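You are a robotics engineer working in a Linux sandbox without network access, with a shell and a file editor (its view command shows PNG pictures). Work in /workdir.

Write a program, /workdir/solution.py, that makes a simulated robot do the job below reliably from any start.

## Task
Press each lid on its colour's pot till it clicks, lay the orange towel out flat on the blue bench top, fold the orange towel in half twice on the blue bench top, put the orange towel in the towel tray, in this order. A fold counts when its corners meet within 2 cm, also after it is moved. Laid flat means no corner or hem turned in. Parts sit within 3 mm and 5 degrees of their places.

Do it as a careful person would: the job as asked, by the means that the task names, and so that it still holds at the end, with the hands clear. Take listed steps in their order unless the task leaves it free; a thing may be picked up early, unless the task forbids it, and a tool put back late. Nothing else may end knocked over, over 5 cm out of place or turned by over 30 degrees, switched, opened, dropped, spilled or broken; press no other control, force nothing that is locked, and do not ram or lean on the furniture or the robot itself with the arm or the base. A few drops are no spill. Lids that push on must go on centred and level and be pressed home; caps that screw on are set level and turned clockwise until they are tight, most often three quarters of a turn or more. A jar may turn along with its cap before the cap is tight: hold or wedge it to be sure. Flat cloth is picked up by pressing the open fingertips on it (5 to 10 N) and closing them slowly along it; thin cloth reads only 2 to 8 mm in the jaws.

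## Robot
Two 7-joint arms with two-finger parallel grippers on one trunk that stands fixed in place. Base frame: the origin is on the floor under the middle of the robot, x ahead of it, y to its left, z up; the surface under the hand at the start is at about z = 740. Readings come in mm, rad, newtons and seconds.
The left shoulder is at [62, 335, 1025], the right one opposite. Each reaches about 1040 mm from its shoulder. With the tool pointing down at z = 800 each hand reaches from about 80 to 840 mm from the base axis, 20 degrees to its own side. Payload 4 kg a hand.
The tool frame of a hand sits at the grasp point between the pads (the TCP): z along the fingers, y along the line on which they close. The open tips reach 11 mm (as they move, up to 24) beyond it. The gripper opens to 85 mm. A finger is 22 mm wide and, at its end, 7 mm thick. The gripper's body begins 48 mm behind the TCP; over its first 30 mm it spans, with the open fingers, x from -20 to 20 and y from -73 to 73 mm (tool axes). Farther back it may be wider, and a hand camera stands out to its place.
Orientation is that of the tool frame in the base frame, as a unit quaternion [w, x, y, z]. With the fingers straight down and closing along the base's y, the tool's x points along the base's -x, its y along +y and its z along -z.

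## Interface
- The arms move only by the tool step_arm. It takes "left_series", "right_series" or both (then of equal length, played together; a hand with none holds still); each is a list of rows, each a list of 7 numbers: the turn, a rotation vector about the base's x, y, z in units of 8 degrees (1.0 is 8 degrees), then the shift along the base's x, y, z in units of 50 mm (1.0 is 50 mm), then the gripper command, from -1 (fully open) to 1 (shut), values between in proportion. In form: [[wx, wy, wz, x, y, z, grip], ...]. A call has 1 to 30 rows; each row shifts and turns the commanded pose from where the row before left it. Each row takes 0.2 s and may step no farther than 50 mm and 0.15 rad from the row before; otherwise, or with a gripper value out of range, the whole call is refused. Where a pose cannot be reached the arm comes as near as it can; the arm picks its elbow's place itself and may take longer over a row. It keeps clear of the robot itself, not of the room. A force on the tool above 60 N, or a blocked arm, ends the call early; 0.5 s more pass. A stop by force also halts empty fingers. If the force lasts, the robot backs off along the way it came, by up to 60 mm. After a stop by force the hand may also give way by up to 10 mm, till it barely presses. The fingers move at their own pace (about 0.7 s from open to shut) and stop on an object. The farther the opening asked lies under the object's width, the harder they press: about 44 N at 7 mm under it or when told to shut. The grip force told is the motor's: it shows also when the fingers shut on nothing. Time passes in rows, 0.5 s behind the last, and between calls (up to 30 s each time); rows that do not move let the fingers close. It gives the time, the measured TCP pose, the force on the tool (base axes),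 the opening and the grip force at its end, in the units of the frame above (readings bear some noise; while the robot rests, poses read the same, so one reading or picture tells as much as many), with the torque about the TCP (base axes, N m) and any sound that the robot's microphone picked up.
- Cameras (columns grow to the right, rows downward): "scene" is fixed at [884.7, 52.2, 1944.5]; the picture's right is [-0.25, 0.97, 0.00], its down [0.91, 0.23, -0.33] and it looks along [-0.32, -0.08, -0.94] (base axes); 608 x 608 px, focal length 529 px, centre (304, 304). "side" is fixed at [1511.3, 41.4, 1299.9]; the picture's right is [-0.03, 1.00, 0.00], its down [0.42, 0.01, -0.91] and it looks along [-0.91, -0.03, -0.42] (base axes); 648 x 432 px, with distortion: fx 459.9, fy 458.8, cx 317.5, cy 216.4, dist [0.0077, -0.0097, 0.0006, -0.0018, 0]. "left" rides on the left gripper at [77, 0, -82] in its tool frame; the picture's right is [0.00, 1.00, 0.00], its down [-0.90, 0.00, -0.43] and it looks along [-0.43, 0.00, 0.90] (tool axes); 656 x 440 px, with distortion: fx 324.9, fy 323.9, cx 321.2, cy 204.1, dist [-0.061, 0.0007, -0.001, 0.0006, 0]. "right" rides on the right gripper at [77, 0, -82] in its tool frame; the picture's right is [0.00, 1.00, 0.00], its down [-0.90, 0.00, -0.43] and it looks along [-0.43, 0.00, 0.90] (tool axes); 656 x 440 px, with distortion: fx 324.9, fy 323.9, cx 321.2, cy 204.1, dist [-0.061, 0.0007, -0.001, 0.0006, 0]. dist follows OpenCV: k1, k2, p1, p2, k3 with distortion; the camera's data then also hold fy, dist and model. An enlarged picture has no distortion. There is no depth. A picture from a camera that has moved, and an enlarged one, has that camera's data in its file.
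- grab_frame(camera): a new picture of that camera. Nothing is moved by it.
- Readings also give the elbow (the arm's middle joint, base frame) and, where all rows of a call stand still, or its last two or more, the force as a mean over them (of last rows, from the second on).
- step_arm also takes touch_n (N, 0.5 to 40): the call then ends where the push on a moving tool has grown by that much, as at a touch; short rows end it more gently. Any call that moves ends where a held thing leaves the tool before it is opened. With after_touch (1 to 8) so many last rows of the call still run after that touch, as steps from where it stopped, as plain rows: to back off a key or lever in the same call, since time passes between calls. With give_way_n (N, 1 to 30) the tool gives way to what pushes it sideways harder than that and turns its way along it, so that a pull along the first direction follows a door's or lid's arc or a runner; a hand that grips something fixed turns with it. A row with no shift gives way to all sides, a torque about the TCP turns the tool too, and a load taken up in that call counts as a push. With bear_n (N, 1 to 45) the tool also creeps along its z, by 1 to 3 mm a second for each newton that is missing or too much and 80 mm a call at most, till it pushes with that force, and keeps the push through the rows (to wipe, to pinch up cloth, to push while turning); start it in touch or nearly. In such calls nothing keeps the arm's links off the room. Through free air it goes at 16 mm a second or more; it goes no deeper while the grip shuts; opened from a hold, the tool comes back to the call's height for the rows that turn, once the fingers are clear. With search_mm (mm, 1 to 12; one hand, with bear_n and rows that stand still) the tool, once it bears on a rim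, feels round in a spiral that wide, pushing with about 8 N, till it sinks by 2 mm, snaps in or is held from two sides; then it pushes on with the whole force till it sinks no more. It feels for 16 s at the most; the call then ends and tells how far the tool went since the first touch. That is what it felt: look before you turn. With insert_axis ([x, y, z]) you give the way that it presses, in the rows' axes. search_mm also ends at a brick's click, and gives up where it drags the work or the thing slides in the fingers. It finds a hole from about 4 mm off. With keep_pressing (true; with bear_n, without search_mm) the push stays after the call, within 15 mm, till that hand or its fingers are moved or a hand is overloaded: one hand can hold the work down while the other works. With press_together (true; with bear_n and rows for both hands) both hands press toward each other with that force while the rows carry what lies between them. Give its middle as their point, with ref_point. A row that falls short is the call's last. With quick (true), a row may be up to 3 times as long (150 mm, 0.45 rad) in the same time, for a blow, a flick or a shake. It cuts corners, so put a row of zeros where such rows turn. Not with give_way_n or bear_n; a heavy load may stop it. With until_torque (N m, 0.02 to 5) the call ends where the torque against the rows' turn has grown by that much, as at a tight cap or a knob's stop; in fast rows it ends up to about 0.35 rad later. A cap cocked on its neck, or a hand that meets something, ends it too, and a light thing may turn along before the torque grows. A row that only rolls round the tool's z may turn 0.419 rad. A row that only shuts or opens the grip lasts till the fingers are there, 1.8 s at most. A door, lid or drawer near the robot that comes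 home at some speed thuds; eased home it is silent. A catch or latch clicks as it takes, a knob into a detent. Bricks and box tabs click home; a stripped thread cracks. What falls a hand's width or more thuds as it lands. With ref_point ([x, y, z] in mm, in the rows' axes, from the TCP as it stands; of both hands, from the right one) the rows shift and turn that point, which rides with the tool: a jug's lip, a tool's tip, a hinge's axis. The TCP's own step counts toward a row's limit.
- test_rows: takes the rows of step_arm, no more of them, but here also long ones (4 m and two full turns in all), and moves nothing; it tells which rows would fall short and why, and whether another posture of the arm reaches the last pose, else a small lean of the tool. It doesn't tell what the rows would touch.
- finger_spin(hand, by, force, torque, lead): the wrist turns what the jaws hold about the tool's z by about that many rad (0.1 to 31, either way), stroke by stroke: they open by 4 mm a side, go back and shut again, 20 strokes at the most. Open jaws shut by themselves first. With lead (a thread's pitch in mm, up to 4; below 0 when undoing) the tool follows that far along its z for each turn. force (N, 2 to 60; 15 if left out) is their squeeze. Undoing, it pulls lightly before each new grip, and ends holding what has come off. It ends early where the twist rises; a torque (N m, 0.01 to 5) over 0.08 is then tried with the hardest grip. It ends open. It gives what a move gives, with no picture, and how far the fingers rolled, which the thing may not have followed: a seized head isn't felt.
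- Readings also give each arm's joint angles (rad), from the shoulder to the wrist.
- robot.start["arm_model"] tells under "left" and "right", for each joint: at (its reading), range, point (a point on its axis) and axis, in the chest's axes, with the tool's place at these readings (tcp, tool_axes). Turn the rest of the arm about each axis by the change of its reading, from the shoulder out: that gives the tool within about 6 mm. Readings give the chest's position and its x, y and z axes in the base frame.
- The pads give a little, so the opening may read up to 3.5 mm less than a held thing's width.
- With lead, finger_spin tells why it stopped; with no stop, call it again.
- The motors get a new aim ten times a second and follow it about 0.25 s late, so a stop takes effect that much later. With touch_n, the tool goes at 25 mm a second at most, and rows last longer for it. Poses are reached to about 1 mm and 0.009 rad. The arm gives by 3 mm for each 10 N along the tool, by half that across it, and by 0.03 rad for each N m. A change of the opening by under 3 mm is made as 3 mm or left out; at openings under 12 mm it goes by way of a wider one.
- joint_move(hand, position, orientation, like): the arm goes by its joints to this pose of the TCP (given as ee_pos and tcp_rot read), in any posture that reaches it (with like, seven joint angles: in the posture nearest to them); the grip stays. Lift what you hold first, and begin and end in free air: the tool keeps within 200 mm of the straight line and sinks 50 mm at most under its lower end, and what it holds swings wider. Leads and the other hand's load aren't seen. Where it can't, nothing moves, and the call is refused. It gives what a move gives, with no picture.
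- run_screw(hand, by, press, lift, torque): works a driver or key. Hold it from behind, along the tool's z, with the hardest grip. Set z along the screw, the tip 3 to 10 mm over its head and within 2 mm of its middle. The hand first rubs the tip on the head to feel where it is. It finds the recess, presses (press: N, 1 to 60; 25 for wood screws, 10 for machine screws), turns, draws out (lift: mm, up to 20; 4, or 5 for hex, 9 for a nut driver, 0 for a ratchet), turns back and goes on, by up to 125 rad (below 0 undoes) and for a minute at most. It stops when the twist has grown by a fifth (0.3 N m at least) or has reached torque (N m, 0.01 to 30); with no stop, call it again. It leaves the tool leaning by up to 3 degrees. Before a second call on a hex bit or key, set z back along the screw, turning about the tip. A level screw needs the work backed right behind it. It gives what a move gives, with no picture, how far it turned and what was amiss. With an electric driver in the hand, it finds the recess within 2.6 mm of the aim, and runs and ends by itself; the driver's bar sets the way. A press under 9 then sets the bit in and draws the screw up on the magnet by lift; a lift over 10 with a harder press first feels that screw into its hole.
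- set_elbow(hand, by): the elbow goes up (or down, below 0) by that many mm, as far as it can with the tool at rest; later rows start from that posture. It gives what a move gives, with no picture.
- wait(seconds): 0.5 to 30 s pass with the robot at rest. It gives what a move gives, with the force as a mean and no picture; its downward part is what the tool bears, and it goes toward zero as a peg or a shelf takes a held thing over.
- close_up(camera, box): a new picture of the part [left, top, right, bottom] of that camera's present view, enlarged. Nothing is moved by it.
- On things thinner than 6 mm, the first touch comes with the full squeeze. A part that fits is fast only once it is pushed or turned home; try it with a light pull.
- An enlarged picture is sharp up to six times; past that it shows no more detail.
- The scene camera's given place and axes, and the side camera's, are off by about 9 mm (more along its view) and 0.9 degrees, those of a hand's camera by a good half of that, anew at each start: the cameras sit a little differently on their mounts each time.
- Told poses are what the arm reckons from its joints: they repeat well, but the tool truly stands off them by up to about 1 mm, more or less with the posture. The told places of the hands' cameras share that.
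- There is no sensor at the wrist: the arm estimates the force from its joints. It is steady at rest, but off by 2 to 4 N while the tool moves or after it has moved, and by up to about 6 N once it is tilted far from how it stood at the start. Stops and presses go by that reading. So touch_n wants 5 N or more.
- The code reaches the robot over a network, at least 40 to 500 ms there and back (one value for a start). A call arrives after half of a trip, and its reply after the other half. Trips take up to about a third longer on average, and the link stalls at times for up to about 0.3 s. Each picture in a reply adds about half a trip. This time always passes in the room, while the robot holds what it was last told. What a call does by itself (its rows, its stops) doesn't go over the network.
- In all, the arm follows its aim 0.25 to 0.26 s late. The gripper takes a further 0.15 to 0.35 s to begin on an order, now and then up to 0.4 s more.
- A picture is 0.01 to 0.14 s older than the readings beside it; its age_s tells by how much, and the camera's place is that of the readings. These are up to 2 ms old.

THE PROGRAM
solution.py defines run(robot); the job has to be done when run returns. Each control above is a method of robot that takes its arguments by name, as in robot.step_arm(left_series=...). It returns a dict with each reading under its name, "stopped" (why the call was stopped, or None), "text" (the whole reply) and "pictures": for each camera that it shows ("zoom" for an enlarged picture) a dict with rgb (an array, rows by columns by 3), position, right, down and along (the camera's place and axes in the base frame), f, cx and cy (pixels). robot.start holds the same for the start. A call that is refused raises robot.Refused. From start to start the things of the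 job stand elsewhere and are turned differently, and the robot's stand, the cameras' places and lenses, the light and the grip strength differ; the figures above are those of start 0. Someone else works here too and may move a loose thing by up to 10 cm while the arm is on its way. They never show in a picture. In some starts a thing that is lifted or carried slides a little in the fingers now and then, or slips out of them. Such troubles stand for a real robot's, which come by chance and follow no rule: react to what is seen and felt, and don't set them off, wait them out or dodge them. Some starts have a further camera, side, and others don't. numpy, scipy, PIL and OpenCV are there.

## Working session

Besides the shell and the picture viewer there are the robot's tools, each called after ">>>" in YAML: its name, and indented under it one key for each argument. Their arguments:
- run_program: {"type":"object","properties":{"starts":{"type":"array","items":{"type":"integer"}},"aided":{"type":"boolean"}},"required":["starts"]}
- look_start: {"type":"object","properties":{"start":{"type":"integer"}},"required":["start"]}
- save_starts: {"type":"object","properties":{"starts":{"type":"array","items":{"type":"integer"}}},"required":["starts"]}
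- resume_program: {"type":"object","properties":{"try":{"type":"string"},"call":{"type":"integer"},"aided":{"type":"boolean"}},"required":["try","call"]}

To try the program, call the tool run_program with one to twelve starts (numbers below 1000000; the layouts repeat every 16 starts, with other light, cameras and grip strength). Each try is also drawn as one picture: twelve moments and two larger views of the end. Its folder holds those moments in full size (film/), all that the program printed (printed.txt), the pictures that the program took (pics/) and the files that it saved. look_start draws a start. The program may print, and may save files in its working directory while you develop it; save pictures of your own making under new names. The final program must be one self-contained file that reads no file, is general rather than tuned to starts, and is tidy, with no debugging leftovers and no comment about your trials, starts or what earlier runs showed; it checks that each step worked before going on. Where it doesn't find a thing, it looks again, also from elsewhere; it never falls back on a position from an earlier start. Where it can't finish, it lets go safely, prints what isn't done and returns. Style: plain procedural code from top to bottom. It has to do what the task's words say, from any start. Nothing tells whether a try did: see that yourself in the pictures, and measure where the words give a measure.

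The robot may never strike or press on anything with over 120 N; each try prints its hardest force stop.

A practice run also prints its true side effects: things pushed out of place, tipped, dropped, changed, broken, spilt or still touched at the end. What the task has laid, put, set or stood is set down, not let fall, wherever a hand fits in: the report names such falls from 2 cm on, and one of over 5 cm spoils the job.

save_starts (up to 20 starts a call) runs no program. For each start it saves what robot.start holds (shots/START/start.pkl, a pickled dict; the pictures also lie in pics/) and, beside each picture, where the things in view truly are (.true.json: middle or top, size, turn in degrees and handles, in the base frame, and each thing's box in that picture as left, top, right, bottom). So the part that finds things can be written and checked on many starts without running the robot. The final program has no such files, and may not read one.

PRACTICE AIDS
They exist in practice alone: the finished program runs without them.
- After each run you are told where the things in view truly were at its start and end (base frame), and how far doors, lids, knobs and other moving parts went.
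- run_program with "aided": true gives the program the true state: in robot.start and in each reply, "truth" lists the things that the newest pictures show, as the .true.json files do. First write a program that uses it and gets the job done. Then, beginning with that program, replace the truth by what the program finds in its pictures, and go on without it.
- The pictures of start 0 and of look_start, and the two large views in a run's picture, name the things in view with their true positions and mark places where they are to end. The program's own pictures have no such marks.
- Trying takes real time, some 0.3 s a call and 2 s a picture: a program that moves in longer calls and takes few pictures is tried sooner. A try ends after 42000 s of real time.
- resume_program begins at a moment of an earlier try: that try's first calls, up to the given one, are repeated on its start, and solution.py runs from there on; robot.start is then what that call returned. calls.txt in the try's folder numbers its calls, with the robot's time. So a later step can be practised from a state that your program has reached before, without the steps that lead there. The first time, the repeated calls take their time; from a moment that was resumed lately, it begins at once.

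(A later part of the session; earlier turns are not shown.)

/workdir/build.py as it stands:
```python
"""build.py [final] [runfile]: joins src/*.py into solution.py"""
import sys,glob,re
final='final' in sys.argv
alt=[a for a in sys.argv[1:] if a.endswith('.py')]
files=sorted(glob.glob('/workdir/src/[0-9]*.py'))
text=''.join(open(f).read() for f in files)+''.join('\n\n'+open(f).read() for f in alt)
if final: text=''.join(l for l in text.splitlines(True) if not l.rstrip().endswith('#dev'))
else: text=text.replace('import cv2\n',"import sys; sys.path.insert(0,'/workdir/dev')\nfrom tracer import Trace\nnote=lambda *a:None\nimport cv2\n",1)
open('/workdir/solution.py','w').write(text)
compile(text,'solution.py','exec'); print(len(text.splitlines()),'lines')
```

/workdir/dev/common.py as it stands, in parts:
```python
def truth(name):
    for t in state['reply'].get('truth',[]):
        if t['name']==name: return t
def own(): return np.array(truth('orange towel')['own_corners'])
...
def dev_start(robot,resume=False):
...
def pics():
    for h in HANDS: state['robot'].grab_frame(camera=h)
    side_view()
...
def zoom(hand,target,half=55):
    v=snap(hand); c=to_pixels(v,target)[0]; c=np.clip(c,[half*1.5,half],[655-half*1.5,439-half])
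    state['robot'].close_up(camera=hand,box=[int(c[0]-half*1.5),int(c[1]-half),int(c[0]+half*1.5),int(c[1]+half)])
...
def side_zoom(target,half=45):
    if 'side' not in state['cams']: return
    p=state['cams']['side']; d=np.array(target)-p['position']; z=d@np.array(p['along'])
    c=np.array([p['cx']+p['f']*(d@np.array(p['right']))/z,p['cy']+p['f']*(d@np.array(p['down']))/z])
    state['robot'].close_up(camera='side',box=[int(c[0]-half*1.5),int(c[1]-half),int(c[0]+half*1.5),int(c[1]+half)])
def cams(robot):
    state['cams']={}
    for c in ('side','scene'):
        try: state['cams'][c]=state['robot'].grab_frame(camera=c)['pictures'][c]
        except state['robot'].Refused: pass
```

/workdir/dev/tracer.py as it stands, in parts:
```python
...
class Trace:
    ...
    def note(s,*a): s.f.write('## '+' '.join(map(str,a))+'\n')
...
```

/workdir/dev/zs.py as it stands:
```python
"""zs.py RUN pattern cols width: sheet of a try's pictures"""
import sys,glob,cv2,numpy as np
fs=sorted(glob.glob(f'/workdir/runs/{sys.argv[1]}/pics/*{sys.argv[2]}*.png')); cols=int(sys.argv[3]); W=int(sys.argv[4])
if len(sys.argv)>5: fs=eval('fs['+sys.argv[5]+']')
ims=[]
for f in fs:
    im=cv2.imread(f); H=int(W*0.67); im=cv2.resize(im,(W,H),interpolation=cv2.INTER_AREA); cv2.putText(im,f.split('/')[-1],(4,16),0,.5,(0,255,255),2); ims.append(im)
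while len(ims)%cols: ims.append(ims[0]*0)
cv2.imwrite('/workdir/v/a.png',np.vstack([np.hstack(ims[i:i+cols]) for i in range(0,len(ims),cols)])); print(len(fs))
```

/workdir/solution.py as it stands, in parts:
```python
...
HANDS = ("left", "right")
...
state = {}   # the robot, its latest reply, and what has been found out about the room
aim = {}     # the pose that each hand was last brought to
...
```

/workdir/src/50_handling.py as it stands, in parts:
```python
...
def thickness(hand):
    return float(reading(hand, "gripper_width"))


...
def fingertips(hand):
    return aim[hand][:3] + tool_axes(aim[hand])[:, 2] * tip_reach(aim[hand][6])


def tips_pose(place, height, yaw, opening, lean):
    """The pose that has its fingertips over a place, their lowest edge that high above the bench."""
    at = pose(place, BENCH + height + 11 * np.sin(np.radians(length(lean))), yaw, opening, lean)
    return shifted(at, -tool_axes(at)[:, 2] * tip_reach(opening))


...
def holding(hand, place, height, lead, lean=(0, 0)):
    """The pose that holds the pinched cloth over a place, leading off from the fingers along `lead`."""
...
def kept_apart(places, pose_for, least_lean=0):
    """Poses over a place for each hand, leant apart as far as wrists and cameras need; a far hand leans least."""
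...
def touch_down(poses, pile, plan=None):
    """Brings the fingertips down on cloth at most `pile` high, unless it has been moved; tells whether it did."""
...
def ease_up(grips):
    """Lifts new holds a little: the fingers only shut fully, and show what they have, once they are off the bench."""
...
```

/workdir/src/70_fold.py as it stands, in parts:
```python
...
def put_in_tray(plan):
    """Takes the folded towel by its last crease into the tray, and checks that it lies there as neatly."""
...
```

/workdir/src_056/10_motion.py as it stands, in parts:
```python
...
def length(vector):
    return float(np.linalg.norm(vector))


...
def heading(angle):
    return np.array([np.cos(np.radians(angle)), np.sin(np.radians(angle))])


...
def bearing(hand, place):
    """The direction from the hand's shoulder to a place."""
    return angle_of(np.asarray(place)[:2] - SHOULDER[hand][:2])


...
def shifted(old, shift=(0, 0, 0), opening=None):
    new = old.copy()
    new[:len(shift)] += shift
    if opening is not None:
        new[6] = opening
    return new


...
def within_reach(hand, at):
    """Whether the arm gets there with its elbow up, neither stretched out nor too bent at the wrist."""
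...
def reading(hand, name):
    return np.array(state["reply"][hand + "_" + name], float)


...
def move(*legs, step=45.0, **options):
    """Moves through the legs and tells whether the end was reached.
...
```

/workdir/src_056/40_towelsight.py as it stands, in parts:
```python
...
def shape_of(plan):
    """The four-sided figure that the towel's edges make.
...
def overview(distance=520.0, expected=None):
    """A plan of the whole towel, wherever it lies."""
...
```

View /workdir/v/a.png

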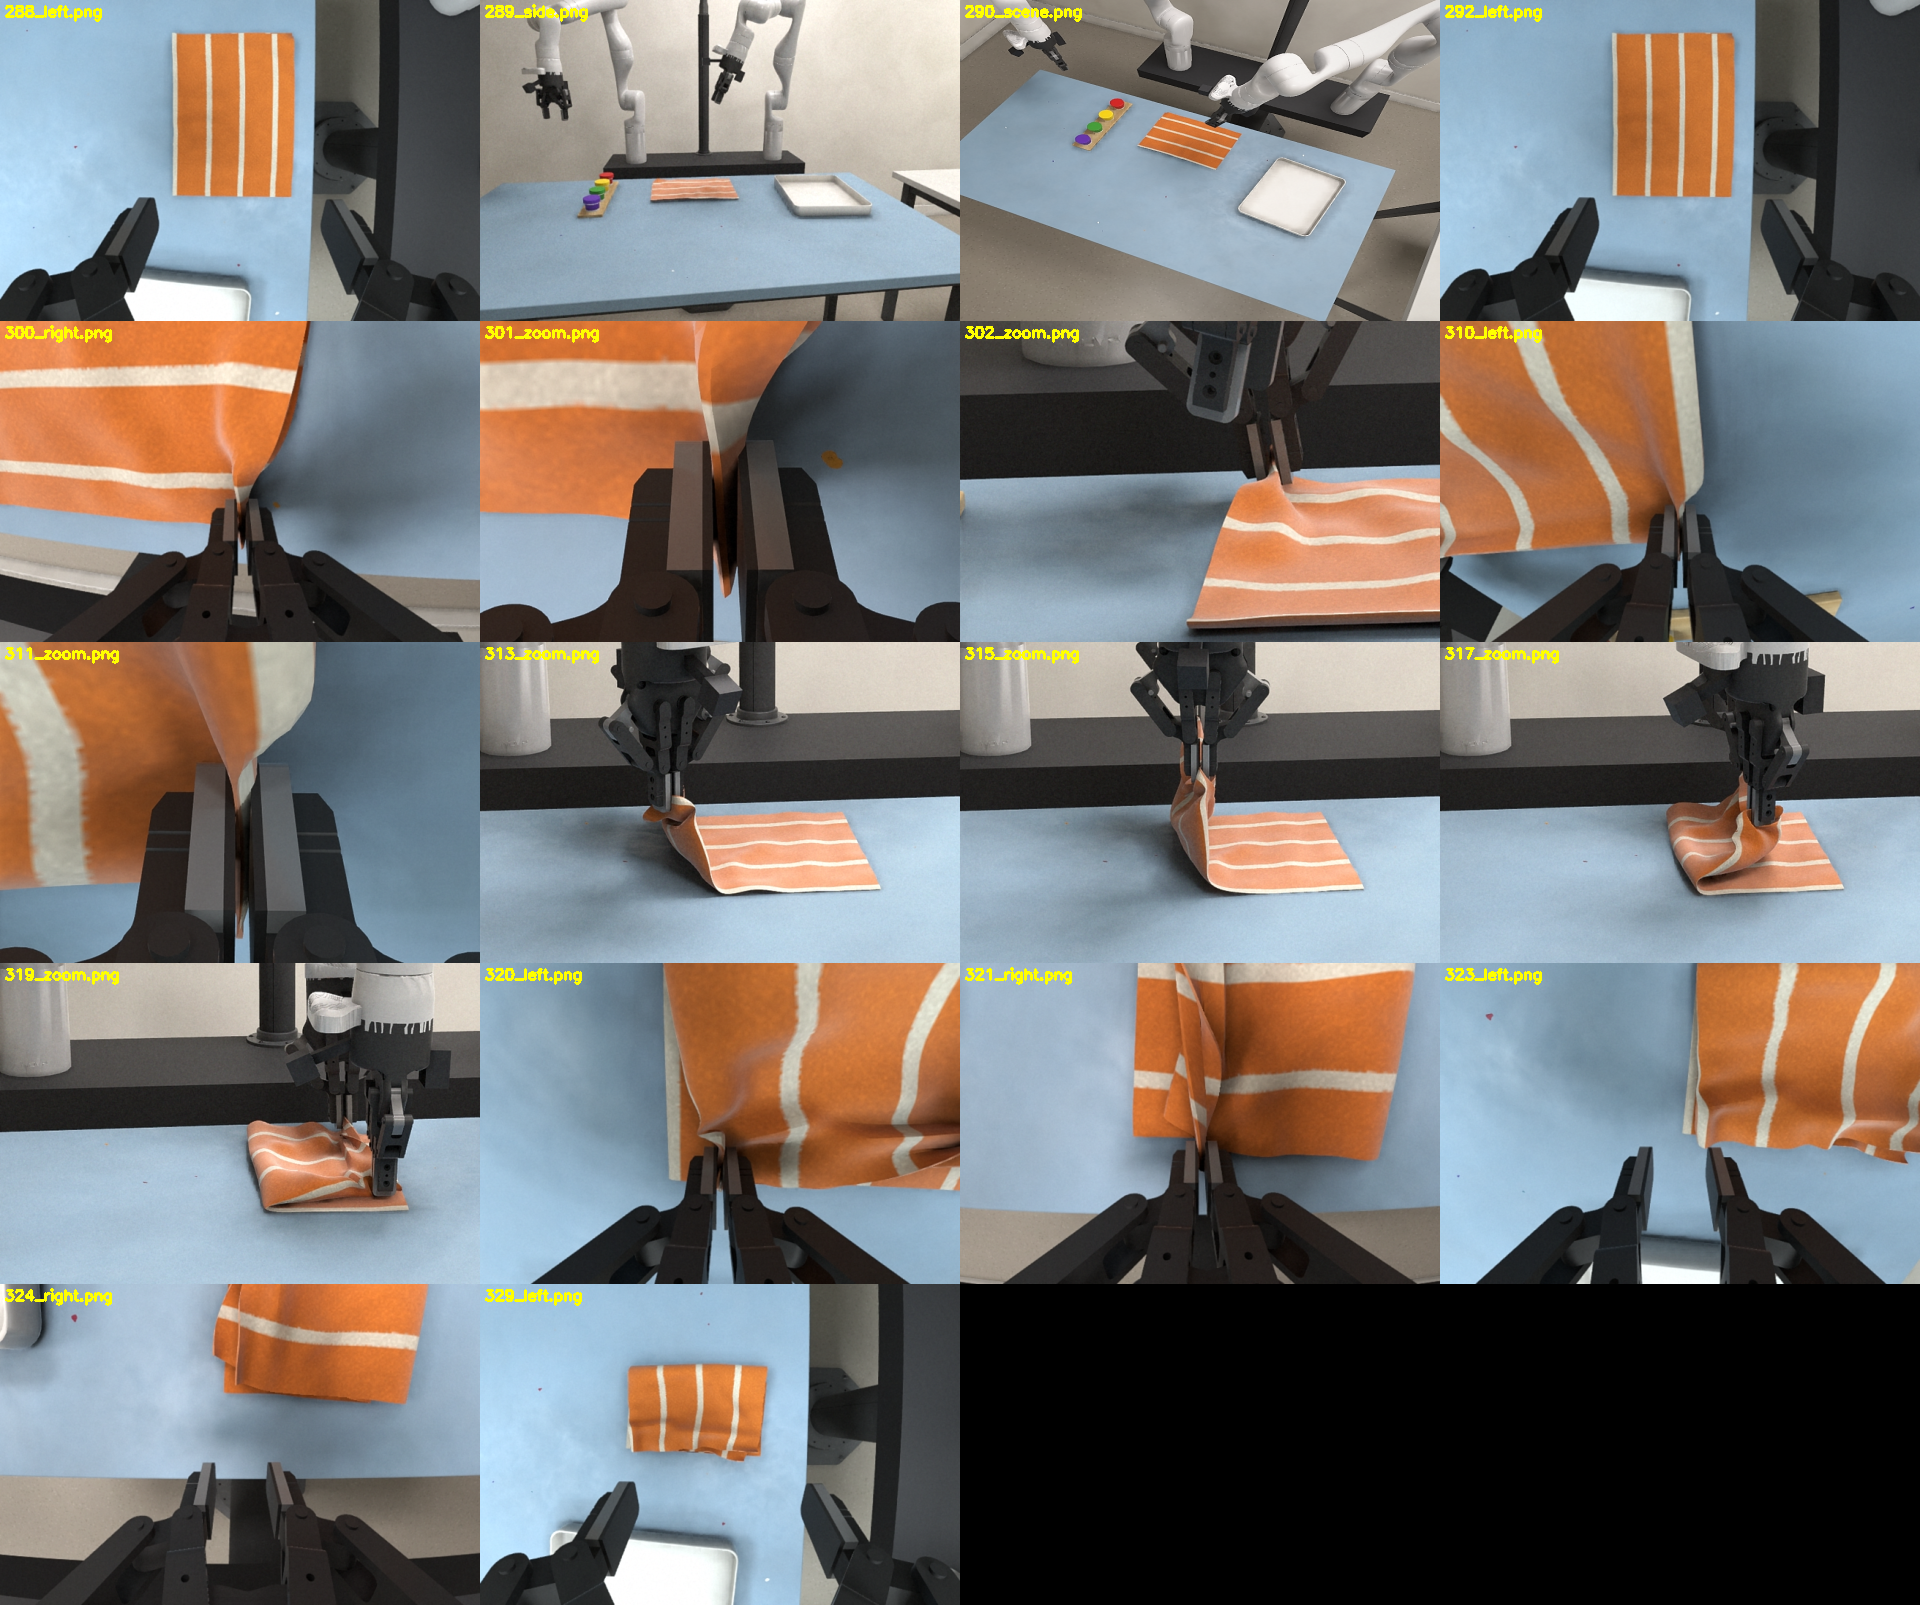

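```bash
cd /workdir; cut -c1-220 runs/062_start105/trace.txt | sed -n 30,140p
```

```text
     r [375.8, -206.3, 775.2] F=[0.0, 1.3, -3.1] w=4.7 g=32.1 q=[0.1, 0.6, -0.2, 2.2, -0.1, 0.3, -0.1]
     towel [[365, -204, 751], [362, 56, 741], [361, 60, 743], [364, -205, 756]] open=0.49 top=768.0
## pinched right [ 376. -203.] w 4.7 g 32.1 lean 8 twist -180
## LG eased tips [376, -203, 11] c0,c3,c2,c1 [[365, -204, 11], [364, -205, 16], [361, 60, 3], [362, 56, 1]] most 265 top 768.0 [(44.3, 0.1), (4.7, 32.1)]
11 step snap<zoom right=1 t=441.4 real=40
     r [375.7, -206.3, 775.0] F=[0.0, 1.3, -3.0] w=4.7 g=32.2 q=[0.1, 0.6, -0.2, 2.2, -0.1, 0.3, -0.1]
12 grab snap<zoom camer=right
13 clos zoom camer=right box=[223, 191, 433, 331]
14 clos side_zoom camer=side box=[186, 212, 276, 272]
15 step  left_=4 t=443.4 real=51
     l [558.1, -208.9, 781.3] F=[-0.6, 0.3, 0.5] w=44.3 g=0.0 q=[0.8, 1.2, 0.2, 0.6, -0.4, 1.2, -1.9]
16 step  left_=4 touch=6 t=444.8 real=57
     l [560.2, -210.3, 765.2] F=[-0.5, 1.1, 5.4] w=44.6 g=1.2 q=[0.8, 1.3, 0.2, 0.6, -0.4, 1.2, -1.9]
17 step work_fingers left_=11 bear_=7 t=453.0 real=106
     l [557.4, -212.0, 767.1] F=[-4.1, 0.3, 6.9] w=3.6 g=4.7 q=[0.8, 1.3, 0.2, 0.6, -0.4, 1.2, -1.9]
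     towel [[368, -204, 751], [377, 50, 741], [376, 55, 743], [367, -205, 756]] open=0.47 top=768.0
18 step ease_up left_=6 t=454.8 real=117
     l [556.6, -210.6, 775.1] F=[-4.3, -0.3, 0.5] w=3.2 g=3.7 q=[0.8, 1.2, 0.2, 0.6, -0.4, 1.2, -1.9]
     towel [[368, -204, 751], [377, 50, 741], [376, 55, 743], [366, -205, 756]] open=0.47 top=768.0
## slack [('left', 3.2, 3.7)]
19 step tighten<ease_up left_=10 t=457.8 real=136
     l [557.0, -210.3, 774.6] F=[-4.7, 0.9, -0.3] w=2.5 g=22.7 q=[0.8, 1.3, 0.2, 0.6, -0.4, 1.2, -1.9]
     towel [[368, -204, 751], [377, 50, 741], [376, 55, 743], [367, -205, 756]] open=0.47 top=768.0
## pinched left [ 558. -214.] w 2.5 g 22.7 lean 12 twist -75
## LG left eased tips [376, -203, 11] c0,c3,c2,c1 [[368, -204, 11], [367, -205, 16], [376, 55, 3], [377, 50, 1]] most 260 top 768.0 [(2.5, 22.7), (4.7, 31.9)]
20 step snap<zoom left_=1 t=458.6 real=141
     l [557.1, -210.5, 775.2] F=[-4.7, 0.7, -0.1] w=2.5 g=22.5 q=[0.8, 1.2, 0.2, 0.6, -0.4, 1.2, -1.9]
21 grab snap<zoom camer=left
22 clos zoom camer=left box=[222, 198, 432, 338]
23 step  left_=10 right=10 t=461.5 real=161
     l [552.7, -140.4, 836.7] F=[-9.1, -0.5, 0.6] w=2.5 g=22.6 q=[0.8, 1.1, 0.1, 0.7, -0.1, 1.4, -1.3]
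     r [375.1, -130.9, 840.9] F=[8.9, 0.3, -4.0] w=4.3 g=31.6 q=[0.9, 0.4, 0.3, 2.2, 0.0, 0.4, -0.7]
     towel [[369, -132, 815], [377, 50, 741], [376, 54, 743], [367, -132, 819]] open=0.34 top=835.0
## LG flip 0.3 True tips [380, -131, 77] c0,c3,c2,c1 [[369, -132, 75], [367, -132, 79], [376, 54, 3], [377, 50, 1]] most 201 top 835.0 [(2.5, 22.6), (4.3, 31.6)]
24 clos side_zoom camer=side box=[198, 178, 378, 298]
25 step  left_=7 right=7 t=463.7 real=176
     l [549.4, -89.9, 861.9] F=[-17.7, -1.5, 1.8] w=2.9 g=23.9 q=[0.7, 1.0, 0.0, 0.9, -0.0, 1.3, -0.6]
     r [375.7, -84.1, 864.2] F=[15.8, 1.6, -2.6] w=4.7 g=31.7 q=[1.1, 0.4, 0.4, 2.1, 0.0, 0.5, -0.8]
     towel [[371, -85, 838], [377, 48, 741], [376, 52, 743], [368, -85, 843]] open=0.28 top=859.0
## LG flip 0.5 True tips [381, -84, 101] c0,c3,c2,c1 [[371, -85, 98], [368, -85, 103], [376, 52, 3], [377, 48, 1]] most 170 top 859.0 [(2.9, 23.9), (4.7, 31.7)]
26 clos side_zoom camer=side box=[198, 178, 378, 298]
27 step  left_=10 right=10 t=466.4 real=195
     l [544.9, -14.7, 816.1] F=[-32.3, -4.5, 3.5] w=2.9 g=23.4 q=[0.5, 0.9, -0.3, 1.2, 0.2, 1.1, 0.5]
     r [381.2, -12.6, 821.7] F=[31.9, 3.4, -4.4] w=4.7 g=31.9 q=[1.1, 0.6, 0.3, 2.0, -0.0, 0.5, -0.9]
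     towel [[376, -13, 795], [377, 48, 741], [376, 52, 743], [374, -13, 800]] open=0.25 top=816.0
## LG flip 0.8 True tips [387, -12, 58] c0,c3,c2,c1 [[376, -13, 55], [374, -13, 60], [376, 52, 3], [377, 48, 1]] most 86 top 816.0 [(2.9, 23.4), (4.7, 31.9)]
28 clos side_zoom camer=side box=[198, 178, 378, 298]
29 step  left_=6 right=6 t=468.4 real=208
     l [562.8, 43.1, 771.1] F=[-23.8, -2.5, 5.0] w=3.6 g=25.9 q=[0.3, 0.9, -0.3, 1.4, 0.3, 0.9, 0.9]
     r [365.5, 32.5, 772.2] F=[21.6, 0.9, -0.7] w=4.0 g=31.6 q=[1.2, 0.7, 0.3, 1.9, -0.1, 0.4, -0.9]
     towel [[371, 31, 746], [381, 70, 741], [380, 74, 744], [360, 32, 751]] open=0.25 top=767.0
## LG flip 1 True tips [370, 33, 9] c0,c3,c2,c1 [[371, 31, 6], [360, 32, 11], [380, 74, 4], [381, 70, 1]] most 47 top 767.0 [(3.6, 25.9), (4.0, 31.6)]
30 clos side_zoom camer=side box=[198, 178, 378, 298]
31 grab pics camer=left
32 grab pics camer=right
33 step  left_=8 right=8 t=471.8 real=221
     l [615.0, 48.5, 834.1] F=[-0.2, -0.5, 0.8] w=29.5 g=0.1 q=[0.3, 0.9, -0.3, 1.2, 0.3, 1.1, 0.9]
     r [351.4, 68.0, 827.4] F=[0.0, 1.9, -2.2] w=29.9 g=0.1 q=[1.2, 0.6, 0.3, 1.8, -0.1, 0.7, -1.0]
     towel [[406, 71, 769], [398, 77, 741], [398, 81, 743], [426, 87, 757]] open=0.24 top=769.0
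## LG released tips [355, 68, 64] c0,c3,c2,c1 [[406, 71, 29], [426, 87, 17], [398, 81, 3], [398, 77, 1]] most 34 top 769.0 [(29.5, 0.1), (29.9, 0.1)]
34 grab pics camer=left
35 grab pics camer=right
36 step cross<travel<park right=16 t=476.6 real=225
     r [392.2, -554.1, 1000.9] F=[0.2, 0.3, -2.8] w=85.3 g=0.1 q=[0.0, 0.3, 0.8, 1.7, -0.2, 1.2, 0.3]
37 step cross<travel<look left_=6 t=478.4 real=226
     l [464.7, 67.6, 1013.9] F=[0.2, 0.4, 0.5] w=85.3 g=0.0 q=[-0.1, 0.4, -0.7, 1.6, -0.1, 1.0, 1.2]
38 step snap<look<look_down left_=1 t=479.2 real=227
     l [465.2, 67.2, 1014.3] F=[-0.1, 0.3, 0.6] w=85.3 g=0.0 q=[-0.1, 0.4, -0.7, 1.6, -0.1, 1.0, 1.2]
39 grab snap<look<look_down<overview camer=left
## REPORT overview hems 30 32 sides 28 4 diag 29 34 top 769.0 open 0.24 [[406, 71, 29], [398, 77, 1], [398, 81, 3], [426, 87, 17]]
## shape [502.   6.] -2 [213.6 138.7] [18.8 22.1] [2.  6.4 4.6 5.4] 3.0
## LG end tips [392, -554, 250] c0,c3,c2,c1 [[406, 71, 29], [426, 87, 17], [398, 81, 3], [398, 77, 1]] most 34 top 769.0 [(85.3, 0.0), (85.3, 0.0)]
```

```bash
cd /workdir; cat > dev/exp26.py <<'E'
def lg(tag):
    o=own(); f=fingertips('right')
    note('LG',tag,'tips',np.round(f-[0,0,740]).astype(int).tolist(),np.round(fingertips('left')-[0,0,740]).astype(int).tolist(),'c0,c3,c2,c1',[np.round(o[i]-[0,0,740]).astype(int).tolist() for i in (0,3,2,1)],'most',round(max(length(p-q) for p in o for q in o)),'top',truth('orange towel')['top_z']-740,[(thickness(h),float(reading(h,'grasp_force'))) for h in HANDS],'Fx',reading('right','ft_force')[0])
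def sweep_pose(hand,pin,inward,yaw,w,base):
    lean=min(8,np.degrees(np.arctan(2.5/(w+7))))
    at=tips_pose(pin-w/2*inward,-2,yaw,w,base+lean*inward)
    return shifted(at,[0,0,-11*(np.sin(np.radians(length(at[3:5])))-np.sin(np.radians(length(base))))])
def run(robot):
    dev_start(robot,True); state['near']=321.; state['middle']=-86.5; cams(robot); lg('start')
    inward=heading(90); line=heading(0); OP=42
    C=np.array([362.,-236.]); K=np.array([568.,-234.]); far=60.
    G={'right':(C+14*line+31*inward,inward,180,np.zeros(2)),'left':(K+20*inward-19*line,heading(170),260,12*heading(-100))}
    P=lambda w:{h:sweep_pose(h,g[0],g[1],g[2],w,g[3]) for h,g in G.items()}
    touch_down(P(OP),10); lg('down')
    dz={h:aim[h][2]-P(OP)[h][2] for h in HANDS}
    move({'rows':2},*[{h:shifted(at,[0,0,dz[h]]) for h,at in P(w).items()} for w in np.linspace(OP,0,9)[1:]],bear_n=8); lg('shut')
    ease_up({'right':(C,inward,line),'left':(K,line,-line)}); lg('eased')
    zoom('left',fingertips('left'),70)
    r0,l0=fingertips('right')[:2],fingertips('left')[:2]
    r1,l1=np.array([r0[0],far-31]),np.array([l0[0]-6,far-20]); y0=aim['left'][5]
    def leg(t):
        h=min(min(t,1-t)*232+10,118)
        s=np.clip((t-0.1)/0.8,0,1)
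        places={'right':r0+t*(r1-r0),'left':l0+t*(l1-l0)-[24*np.sin(np.pi*s)**0.7,0]}
        def pf(hand,lean):
            if hand=='right': return holding(hand,places[hand],h,line,lean)
            for tilt in range(0,60,2):
                at=tips_pose(places[hand],h,y0-170*s,0,lean+tilt*heading(bearing(hand,places[hand])))
                if within_reach(hand,at): break
            return at
        return kept_apart(places,pf)
    for part in ((.1,.2,.3,.46,.54),(.7,.8),(.9,),(1,)):
        ok=move(*[leg(t) for t in part],step=20); lg(f'flip {part[-1]} {ok}'); side_zoom([470,-40,790],45)
    note('leans',np.round(aim['right'][3:5]),np.round(aim['left'][3:5]))
    outs={'right':inward,'left':line}; held=dict(aim)
    def rel_(steps): move(*[{h:shifted(held[h],[*(way*outs[h]),rise],op) for h in HANDS} for way,rise,op in steps])
    rel_(((5,0,10),(10,1,20),(15,2,30),(15.5,2,30))); lg('opened'); zoom('right',fingertips('right'),110)
    rel_(((22,2,30),(30,3,30))); lg('swept'); zoom('right',fingertips('right'),110)
    rel_(((38,3,30),(46,3,30),(54,3,30))); lg('swept'); zoom('right',fingertips('right'),110)
    rel_(((58,20,30),(58,60,30))); lg('released'); pics()
    shape_of(overview(380,np.array([465.,-10]))); lg('end')
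E
python3 build.py dev/common.py dev/exp26.py
```

```text
1697 lines
```

>>> resume_program:
  try: "038_start105"
  call: 248
  aided: true

```text
start 105: the program ran to its end; ended at 466 s after 38 calls; force stops 0; side effects: none; picture: runs/063_start105/film.png
truly, at the start (base frame, mm): red pot lid middle [569.0, -550.0, 746.0], turned 15.0 degrees; yellow pot lid middle [754.0, -382.0, 746.0], turned 174.0 degrees; green pot lid middle [707.0, -514.0, 746.0], turned -136.0 degrees; purple pot lid middle [472.0, -515.0, 746.0], turned 153.0 degrees; orange towel middle [623.0, -16.0, 758.0], its own corners [[634.0, -37.0, 741.0], [691.0, -107.0, 758.0], [699.0, -28.0, 741.0], [551.0, 97.0, 741.0]], 29% lying open; blue bench top top [680.0, -100.0, 740.0], turned -90.0 degrees; tray top [592.0, 329.0, 744.0], turned -95.0 degrees
truly, at the end (base frame, mm): red pot lid middle [406.0, -400.0, 783.0], turned 26.0 degrees; yellow pot lid middle [482.0, -400.0, 783.0], turned 169.0 degrees; green pot lid middle [558.0, -400.0, 783.0], turned -128.0 degrees; purple pot lid middle [634.0, -400.0, 783.0], turned 171.0 degrees; orange towel middle [463.0, -7.0, 744.0], its own corners [[364.0, 58.0, 760.0], [364.0, 64.0, 741.0], [364.0, 68.0, 743.0], [362.0, 59.0, 758.0]], 26% lying open; blue bench top top [680.0, -100.0, 740.0], turned -90.0 degrees; tray top [592.0, 329.0, 744.0], turned -95.0 degrees; towel tray middle [592.0, 329.0, 757.0], turned -95.0 degrees
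```

```bash
cd /workdir; grep -E "## |!!" runs/063_start105/trace.txt | cut -c1-260; cat runs/063_start105/printed.txt; python3 dev/zs.py 063_start105 "" 4 480 3:
```

```text
## LG start tips [391, -556, 249] [460, -9, 313] c0,c3,c2,c1 [[364, -238, 1], [362, -230, 3], [361, 62, 3], [362, 56, 1]] most 300 top 12.0 [(85.3, 0.1), (85.0, 0.1)] Fx -0.6
     !! stopped in row 4 (right hand): the force on the tool changed by as much as was asked; the commanded pose now lies on the row's line, as far along as the tool got
## LG down tips [376, -226, 1] [570, -217, 4] c0,c3,c2,c1 [[364, -237, 1], [362, -230, 3], [361, 62, 3], [362, 56, 1]] most 299 top 12.0 [(42.5, 0.1), (42.5, 0.3)] Fx 1.0
## LG shut tips [377, -206, 2] [552, -216, 3] c0,c3,c2,c1 [[366, -208, 1], [364, -210, 6], [361, 59, 3], [362, 54, 1]] most 269 top 17.0 [(4.7, 3.1), (7.9, 18.6)] Fx 0.6
## pinched right [ 362. -236.] w 7.9 g 18.3 lean 8 twist -180
## pinched left [ 568. -234.] w 2.5 g 31.5 lean 14 twist -81
## LG eased tips [376, -205, 12] [548, -215, 10] c0,c3,c2,c1 [[366, -208, 10], [363, -209, 15], [362, 60, 3], [362, 55, 1]] most 269 top 27.0 [(2.5, 31.5), (7.9, 18.3)] Fx 1.9
## LG flip 0.54 True tips [376, -78, 120] [521, -78, 118] c0,c3,c2,c1 [[365, -81, 116], [362, -81, 119], [362, 58, 3], [363, 54, 1]] most 181 top 137.0 [(2.5, 32.0), (7.9, 18.2)] Fx -0.4
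## LG flip 0.8 True tips [377, -18, 59] [532, -11, 56] c0,c3,c2,c1 [[366, -21, 55], [363, -21, 59], [362, 58, 3], [363, 54, 1]] most 97 top 76.0 [(2.5, 32.0), (7.9, 18.0)] Fx -1.5
## LG flip 0.9 True tips [377, 6, 36] [543, 15, 33] c0,c3,c2,c1 [[366, 3, 33], [363, 3, 36], [362, 58, 3], [363, 54, 1]] most 64 top 52.0 [(2.5, 32.5), (7.9, 18.2)] Fx 0.8
## LG flip 1 True tips [376, 30, 13] [543, 40, 11] c0,c3,c2,c1 [[366, 27, 10], [362, 27, 14], [363, 64, 3], [364, 60, 1]] most 39 top 37.0 [(2.5, 32.3), (7.9, 19.3)] Fx 0.0
## leans [14.  1.] [ 0. -0.]
## LG opened tips [377, 44, 16] [558, 41, 13] c0,c3,c2,c1 [[366, 46, 24], [364, 48, 21], [364, 68, 3], [364, 64, 1]] most 30 top 24.0 [(30.2, 0.0), (29.9, 0.1)] Fx 0.1
## LG swept tips [375, 60, 16] [573, 40, 15] c0,c3,c2,c1 [[366, 47, 24], [363, 51, 21], [364, 68, 3], [364, 64, 1]] most 30 top 24.0 [(30.2, 0.1), (29.9, 0.1)] Fx 0.4
## LG swept tips [376, 83, 16] [596, 40, 14] c0,c3,c2,c1 [[364, 64, 12], [360, 67, 13], [364, 68, 3], [364, 64, 1]] most 13 top 18.0 [(30.2, 0.0), (29.9, 0.0)] Fx 0.6
## LG released tips [376, 88, 73] [602, 40, 72] c0,c3,c2,c1 [[364, 58, 20], [362, 59, 18], [364, 68, 3], [364, 64, 1]] most 20 top 20.0 [(30.2, 0.0), (29.9, 0.1)] Fx -1.5
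## REPORT overview hems 20 18 sides 3 4 diag 20 18 top 760.0 open 0.26 [[364, 58, 20], [364, 64, 1], [364, 68, 3], [362, 59, 18]]
## shape [465. -10.] -3 [213.5 145.8] [8.9 5.4] [0.9 6.2 2.6 2.1] 1.3
## LG end tips [393, -554, 249] [465, 63, 264] c0,c3,c2,c1 [[364, 58, 20], [362, 59, 18], [364, 68, 3], [364, 64, 1]] most 20 top 20.0 [(85.3, 0.0), (85.3, 0.0)] Fx 0.9
15
```

View /workdir/v/a.png

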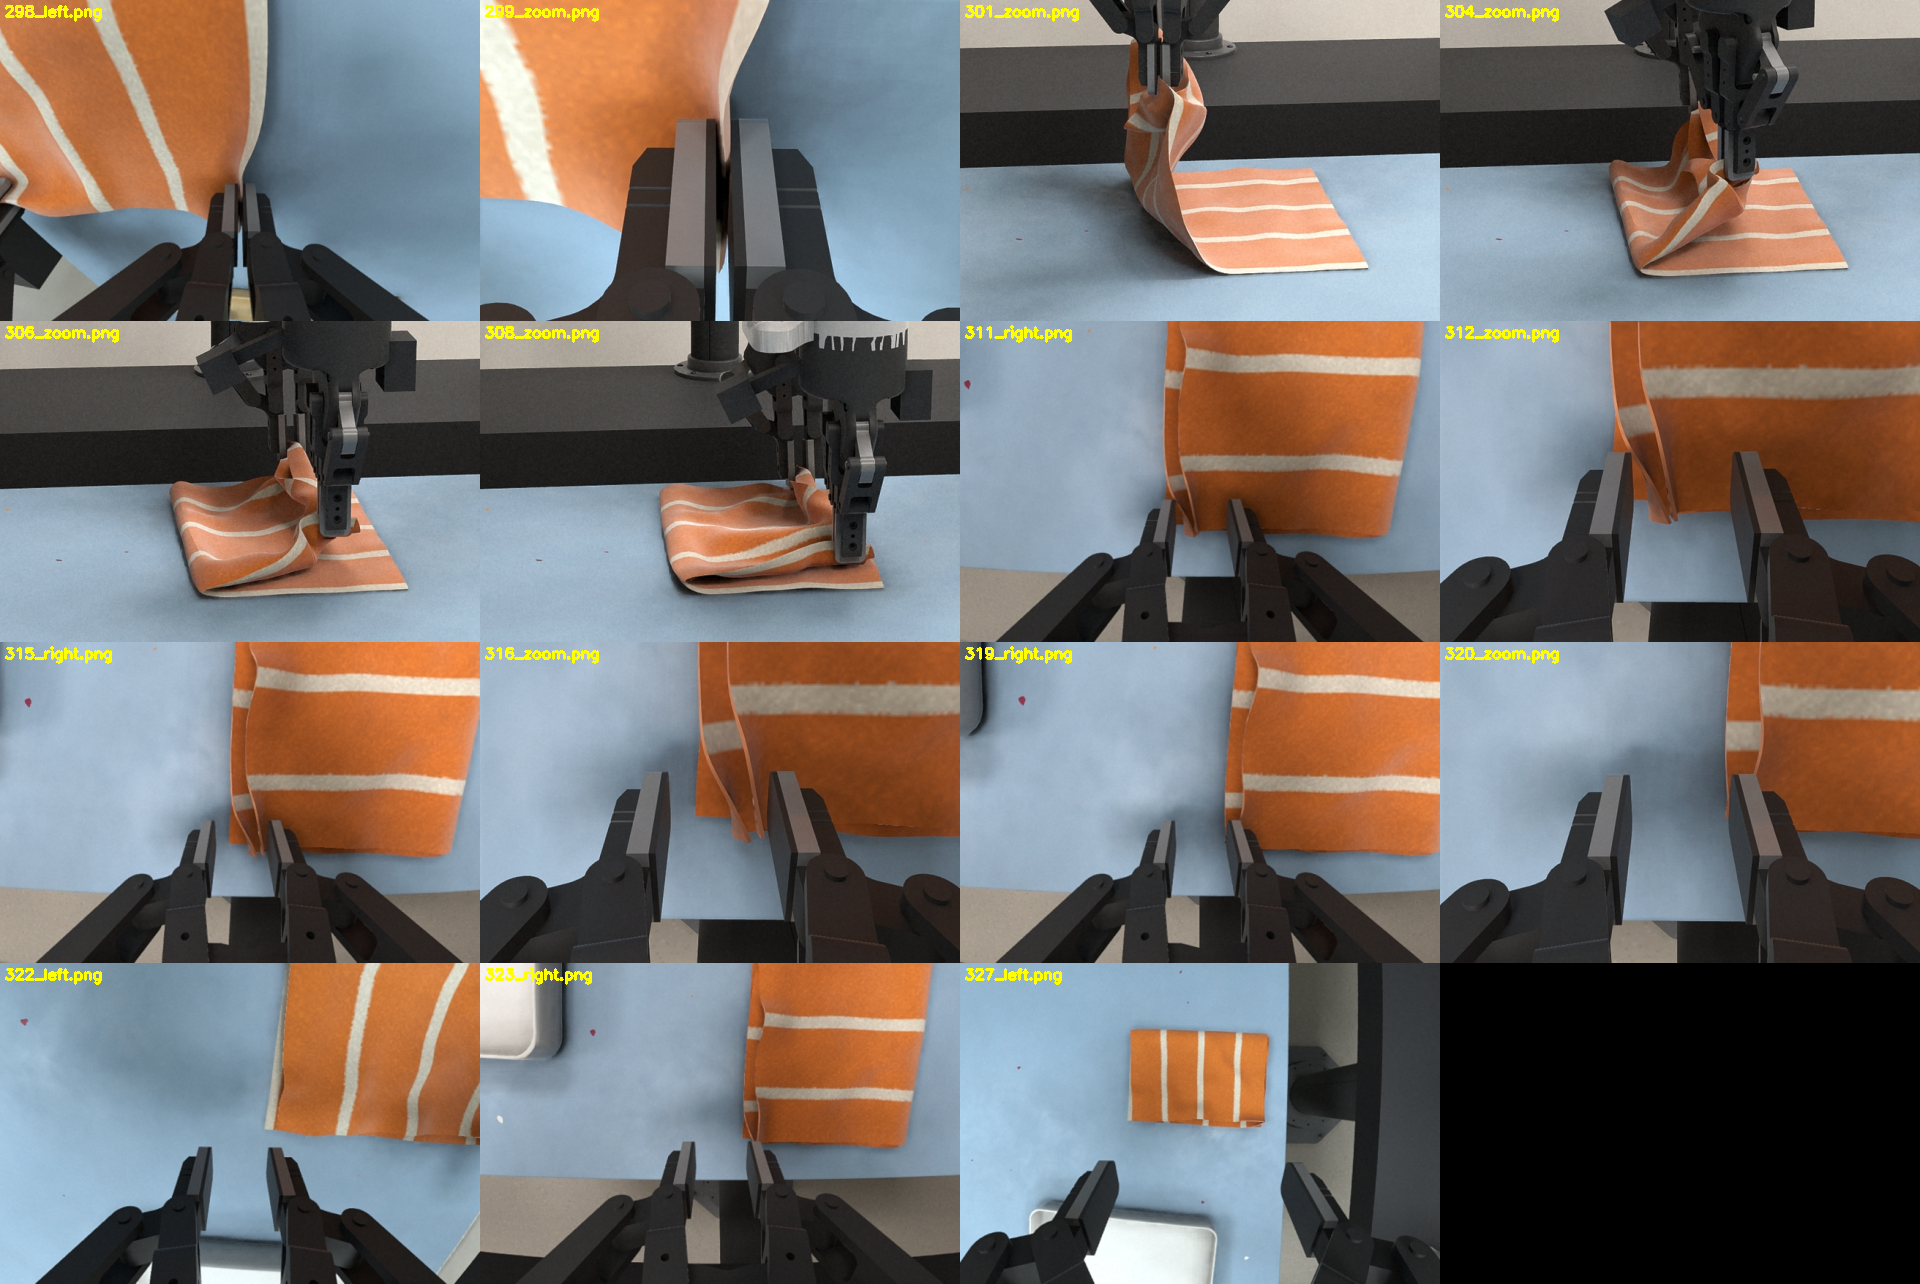

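```bash
cd /workdir; python3 - <<'E'
s=open('dev/exp26.py').read()
i=s.index("    for part in ((.1,.2")
s=s[:i]+'''    move(*[leg(t) for t in (.1,.2,.3,.46,.54,.7,.8,.9,1)],step=20); lg('flip')
    outs={'right':inward,'left':line}; held=dict(aim)
    def rel_(steps): move(*[{h:shifted(held[h],[*(way*outs[h]),rise],op) for h in HANDS} for way,rise,op in steps])
    rel_(((5,0,10),(10,0,20),(15,0,30),(24,0,30),(33,-1,30),(42,-2,30),(48,-2,30))); lg('swept')
    low=aim['right']; rel_(((48,25,30),)); lg('up')
    move({'left':shifted(aim['left'],[0,20,60])})
    def press(tag,force,rows,dy=0):
        move({'right':shifted(low,[0,dy,1])},step=12); move({'rows':rows,'right':aim['right']},bear_n=force); lg(tag)
        move({'right':shifted(low,[0,dy,25])},step=12); lg(tag+' up')
    press('10N 1s',10,4); press('10N 5s',10,25); press('25N',25,4,-5)
    zoom('right',fingertips('right'),110)
    plan=overview(400,np.array([465.,-10]))
    globals()['neatly_folded']=lambda *a:True
    globals()['report']=lg
    try: put_in_tray(plan)
    except Lost: note('LOST')
    lg('end')
'''
s=s.replace("    zoom('left',fingertips('left'),70)\n","").replace("far-31]","far-29]")
open('dev/exp27.py','w').write(s)
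E
python3 build.py dev/common.py dev/exp27.py
```

```text
1703 lines
```

>>> resume_program:
  try: "038_start105"
  call: 248
  aided: true

```text
start 105: the program ran to its end; ended at 581 s after 89 calls; force stops 0; side effects: none; picture: runs/064_start105/film.png
truly, at the start (base frame, mm): red pot lid middle [569.0, -550.0, 746.0], turned 15.0 degrees; yellow pot lid middle [754.0, -382.0, 746.0], turned 174.0 degrees; green pot lid middle [707.0, -514.0, 746.0], turned -136.0 degrees; purple pot lid middle [472.0, -515.0, 746.0], turned 153.0 degrees; orange towel middle [623.0, -16.0, 758.0], its own corners [[634.0, -37.0, 741.0], [691.0, -107.0, 758.0], [699.0, -28.0, 741.0], [551.0, 97.0, 741.0]], 29% lying open; blue bench top top [680.0, -100.0, 740.0], turned -90.0 degrees; tray top [592.0, 329.0, 744.0], turned -95.0 degrees
truly, at the end (base frame, mm): red pot lid middle [406.0, -400.0, 783.0], turned 26.0 degrees; yellow pot lid middle [482.0, -400.0, 783.0], turned 169.0 degrees; green pot lid middle [558.0, -400.0, 783.0], turned -128.0 degrees; purple pot lid middle [634.0, -400.0, 783.0], turned 171.0 degrees; orange towel middle [464.0, -3.0, 744.0], its own corners [[369.0, 62.0, 756.0], [365.0, 75.0, 741.0], [365.0, 79.0, 743.0], [367.0, 68.0, 757.0]], 26% lying open; blue bench top top [680.0, -100.0, 740.0], turned -90.0 degrees; tray top [592.0, 329.0, 744.0], turned -95.0 degrees; towel tray middle [592.0, 329.0, 757.0], turned -95.0 degrees
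```

```bash
cd /workdir; grep -E "## |!!" runs/064_start105/trace.txt | cut -c1-260; cat runs/064_start105/printed.txt; python3 dev/zs.py 064_start105 "" 4 480 3:
```

```text
## LG start tips [391, -556, 249] [460, -9, 313] c0,c3,c2,c1 [[364, -238, 1], [362, -230, 3], [361, 62, 3], [362, 56, 1]] most 300 top 12.0 [(85.3, 0.1), (85.0, 0.1)] Fx -0.6
     !! stopped in row 4 (left hand): the force on the tool changed by as much as was asked; the commanded pose now lies on the row's line, as far along as the tool got
## LG down tips [376, -226, 2] [570, -217, 3] c0,c3,c2,c1 [[364, -237, 1], [362, -230, 3], [361, 62, 3], [362, 56, 1]] most 299 top 12.0 [(42.5, 0.1), (42.5, 0.3)] Fx -0.3
## LG shut tips [377, -206, 2] [552, -216, 3] c0,c3,c2,c1 [[367, -207, 1], [365, -209, 5], [362, 59, 3], [363, 54, 1]] most 268 top 17.0 [(3.2, 6.4), (7.6, 24.6)] Fx 1.5
## slack [('left', 2.9, 5.2)]
## pinched right [ 362. -236.] w 7.6 g 23.4 lean 8 twist 180
## pinched left [ 568. -234.] w 2.5 g 32.2 lean 15 twist -80
## LG eased tips [376, -205, 12] [548, -215, 10] c0,c3,c2,c1 [[366, -207, 10], [363, -208, 15], [362, 60, 3], [363, 55, 1]] most 268 top 27.0 [(2.5, 32.2), (7.6, 23.4)] Fx 1.8
## LG flip tips [376, 30, 12] [542, 39, 10] c0,c3,c2,c1 [[366, 27, 10], [362, 27, 13], [364, 69, 3], [364, 65, 1]] most 43 top 32.0 [(2.5, 31.7), (7.6, 24.3)] Fx 0.2
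## LG swept tips [376, 79, 11] [590, 39, 8] c0,c3,c2,c1 [[365, 68, 9], [359, 69, 8], [365, 74, 3], [366, 69, 1]] most 10 top 21.0 [(30.2, 0.1), (29.5, 0.0)] Fx 0.2
## LG up tips [376, 78, 38] [590, 39, 36] c0,c3,c2,c1 [[364, 60, 19], [361, 60, 18], [365, 74, 3], [366, 69, 1]] most 21 top 21.0 [(30.2, 0.1), (29.5, 0.1)] Fx -0.7
## LG 10N 1s tips [380, 80, 6] [590, 58, 96] c0,c3,c2,c1 [[368, 62, 2], [363, 71, 2], [368, 74, 1], [368, 70, 0]] most 12 top 22.0 [(30.2, 0.1), (30.2, 1.9)] Fx -1.8
## LG 10N 1s up tips [376, 77, 30] [590, 58, 96] c0,c3,c2,c1 [[365, 59, 15], [361, 64, 16], [366, 74, 3], [366, 69, 1]] most 19 top 22.0 [(30.2, 0.0), (29.5, 0.1)] Fx -0.3
## LG 10N 5s tips [380, 80, 6] [590, 58, 96] c0,c3,c2,c1 [[368, 62, 2], [363, 71, 2], [369, 75, 1], [369, 70, 0]] most 13 top 22.0 [(30.2, 0.1), (30.2, 2.6)] Fx -3.4
## LG 10N 5s up tips [376, 76, 30] [590, 58, 96] c0,c3,c2,c1 [[365, 59, 15], [361, 64, 16], [366, 74, 3], [367, 69, 1]] most 19 top 22.0 [(30.2, 0.1), (29.5, 0.1)] Fx -1.1
## LG 25N tips [383, 74, 4] [590, 58, 96] c0,c3,c2,c1 [[371, 66, 2], [366, 73, 2], [372, 77, 1], [372, 73, 0]] most 11 top 23.0 [(30.2, 0.1), (31.7, 4.4)] Fx -3.0
## LG 25N up tips [375, 73, 25] [590, 58, 96] c0,c3,c2,c1 [[368, 66, 15], [365, 71, 16], [370, 81, 3], [370, 77, 1]] most 19 top 21.0 [(30.2, 0.0), (29.5, 0.1)] Fx 0.6
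## REPORT overview hems 18 17 sides 6 4 diag 19 17 top 761.0 open 0.26 [[368, 66, 15], [370, 77, 1], [370, 81, 3], [365, 71, 16]]
## tray [592. 329.] -5 [301. 240.]
## shape [464.  -6.] -7 [212.9 144. ] [6.3 2.5] [1.  4.7 1.6 0.8] 1.6
## undisturbed [np.float64(0.895), np.float64(1.0)]
## LG overview tips [392, -555, 249] [464, 68, 285] c0,c3,c2,c1 [[368, 66, 15], [365, 71, 16], [370, 81, 3], [370, 77, 1]] most 19 top 21.0 [(85.0, 0.1), (85.3, 0.1)] Fx -0.1
## shape [464.  -7.] -7 [212.7 143.8] [7.5 2.8] [0.9 4.3 1.8 1. ] 1.9
## undisturbed [np.float64(0.893), np.float64(1.0)]
## LG overview tips [393, -555, 249] [463, 68, 285] c0,c3,c2,c1 [[368, 66, 15], [365, 71, 16], [370, 81, 3], [370, 77, 1]] most 19 top 21.0 [(85.3, 0.2), (85.3, 0.0)] Fx -0.7
## shape [464.  -7.] -7 [212.7 143.9] [7. 3.] [0.8 4.2 1.8 0.9] 1.9
## undisturbed [np.float64(0.905), np.float64(1.0)]
## roll [364.1 -55.2] [362.5 -69.5]
## LG down tips [364, -49, 23] [549, -77, 7] c0,c3,c2,c1 [[368, 66, 15], [365, 71, 16], [370, 81, 3], [370, 77, 1]] most 19 top 20.0 [(43.6, 0.1), (44.3, 0.1)] Fx 0.9
## LG shut tips [363, -66, 10] [549, -77, 8] c0,c3,c2,c1 [[374, 64, 16], [371, 69, 16], [371, 80, 3], [371, 76, 1]] most 21 top 20.0 [(4.0, 32.1), (0.0, 26.3)] Fx 0.8
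## pinched right [364. -55.] w 0.0 g 26.2 lean 40 twist -180
## pinched left [549. -77.] w 3.6 g 31.6 lean 0 twist 0
## LG eased tips [363, -66, 24] [549, -77, 21] c0,c3,c2,c1 [[374, 63, 16], [372, 69, 16], [371, 80, 3], [371, 76, 1]] most 22 top 34.0 [(3.6, 31.6), (0.0, 26.2)] Fx 1.0
## LG overview tips [392, -556, 249] [465, 68, 285] c0,c3,c2,c1 [[374, 63, 16], [372, 69, 16], [371, 80, 3], [371, 76, 1]] most 22 top 18.0 [(85.3, 0.1), (85.3, 0.0)] Fx -1.7
## shape [467.  -7.] -7 [213.  147.3] [6.6 4.1] [5.3 1.  2.5 2.9] 1.6
## undisturbed [np.float64(0.971), np.float64(1.0)]
## roll [367.5 -57.8] [366.  -71.1]
## LG down tips [369, -51, 24] [552, -79, 7] c0,c3,c2,c1 [[374, 63, 16], [372, 69, 16], [371, 80, 3], [371, 76, 1]] most 22 top 18.0 [(43.9, 0.0), (44.3, 0.0)] Fx 1.3
## LG shut tips [366, -68, 10] [553, -79, 7] c0,c3,c2,c1 [[374, 63, 16], [371, 69, 16], [371, 80, 3], [371, 76, 1]] most 22 top 18.0 [(5.0, 5.7), (0.0, 24.9)] Fx 0.4
## slack [('left', 5.0, 5.2)]
## pinched right [367. -58.] w 0.0 g 24.6 lean 40 twist -180
## pinched left [552. -79.] w 4.0 g 27.1 lean 0 twist 0
## LG eased tips [367, -68, 23] [553, -79, 22] c0,c3,c2,c1 [[374, 63, 16], [372, 68, 16], [371, 80, 3], [371, 75, 1]] most 22 top 31.0 [(4.0, 27.1), (0.0, 24.6)] Fx 1.4
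## LG overview tips [391, -555, 248] [468, 67, 285] c0,c3,c2,c1 [[369, 62, 16], [367, 68, 17], [365, 79, 3], [365, 75, 1]] most 22 top 18.0 [(85.3, 0.1), (85.0, 0.0)] Fx 0.8
## LOST
## LG end tips [391, -555, 248] [468, 67, 285] c0,c3,c2,c1 [[369, 62, 16], [367, 68, 17], [365, 79, 3], [365, 75, 1]] most 22 top 18.0 [(85.3, 0.1), (85.0, 0.0)] Fx 0.8
18
```

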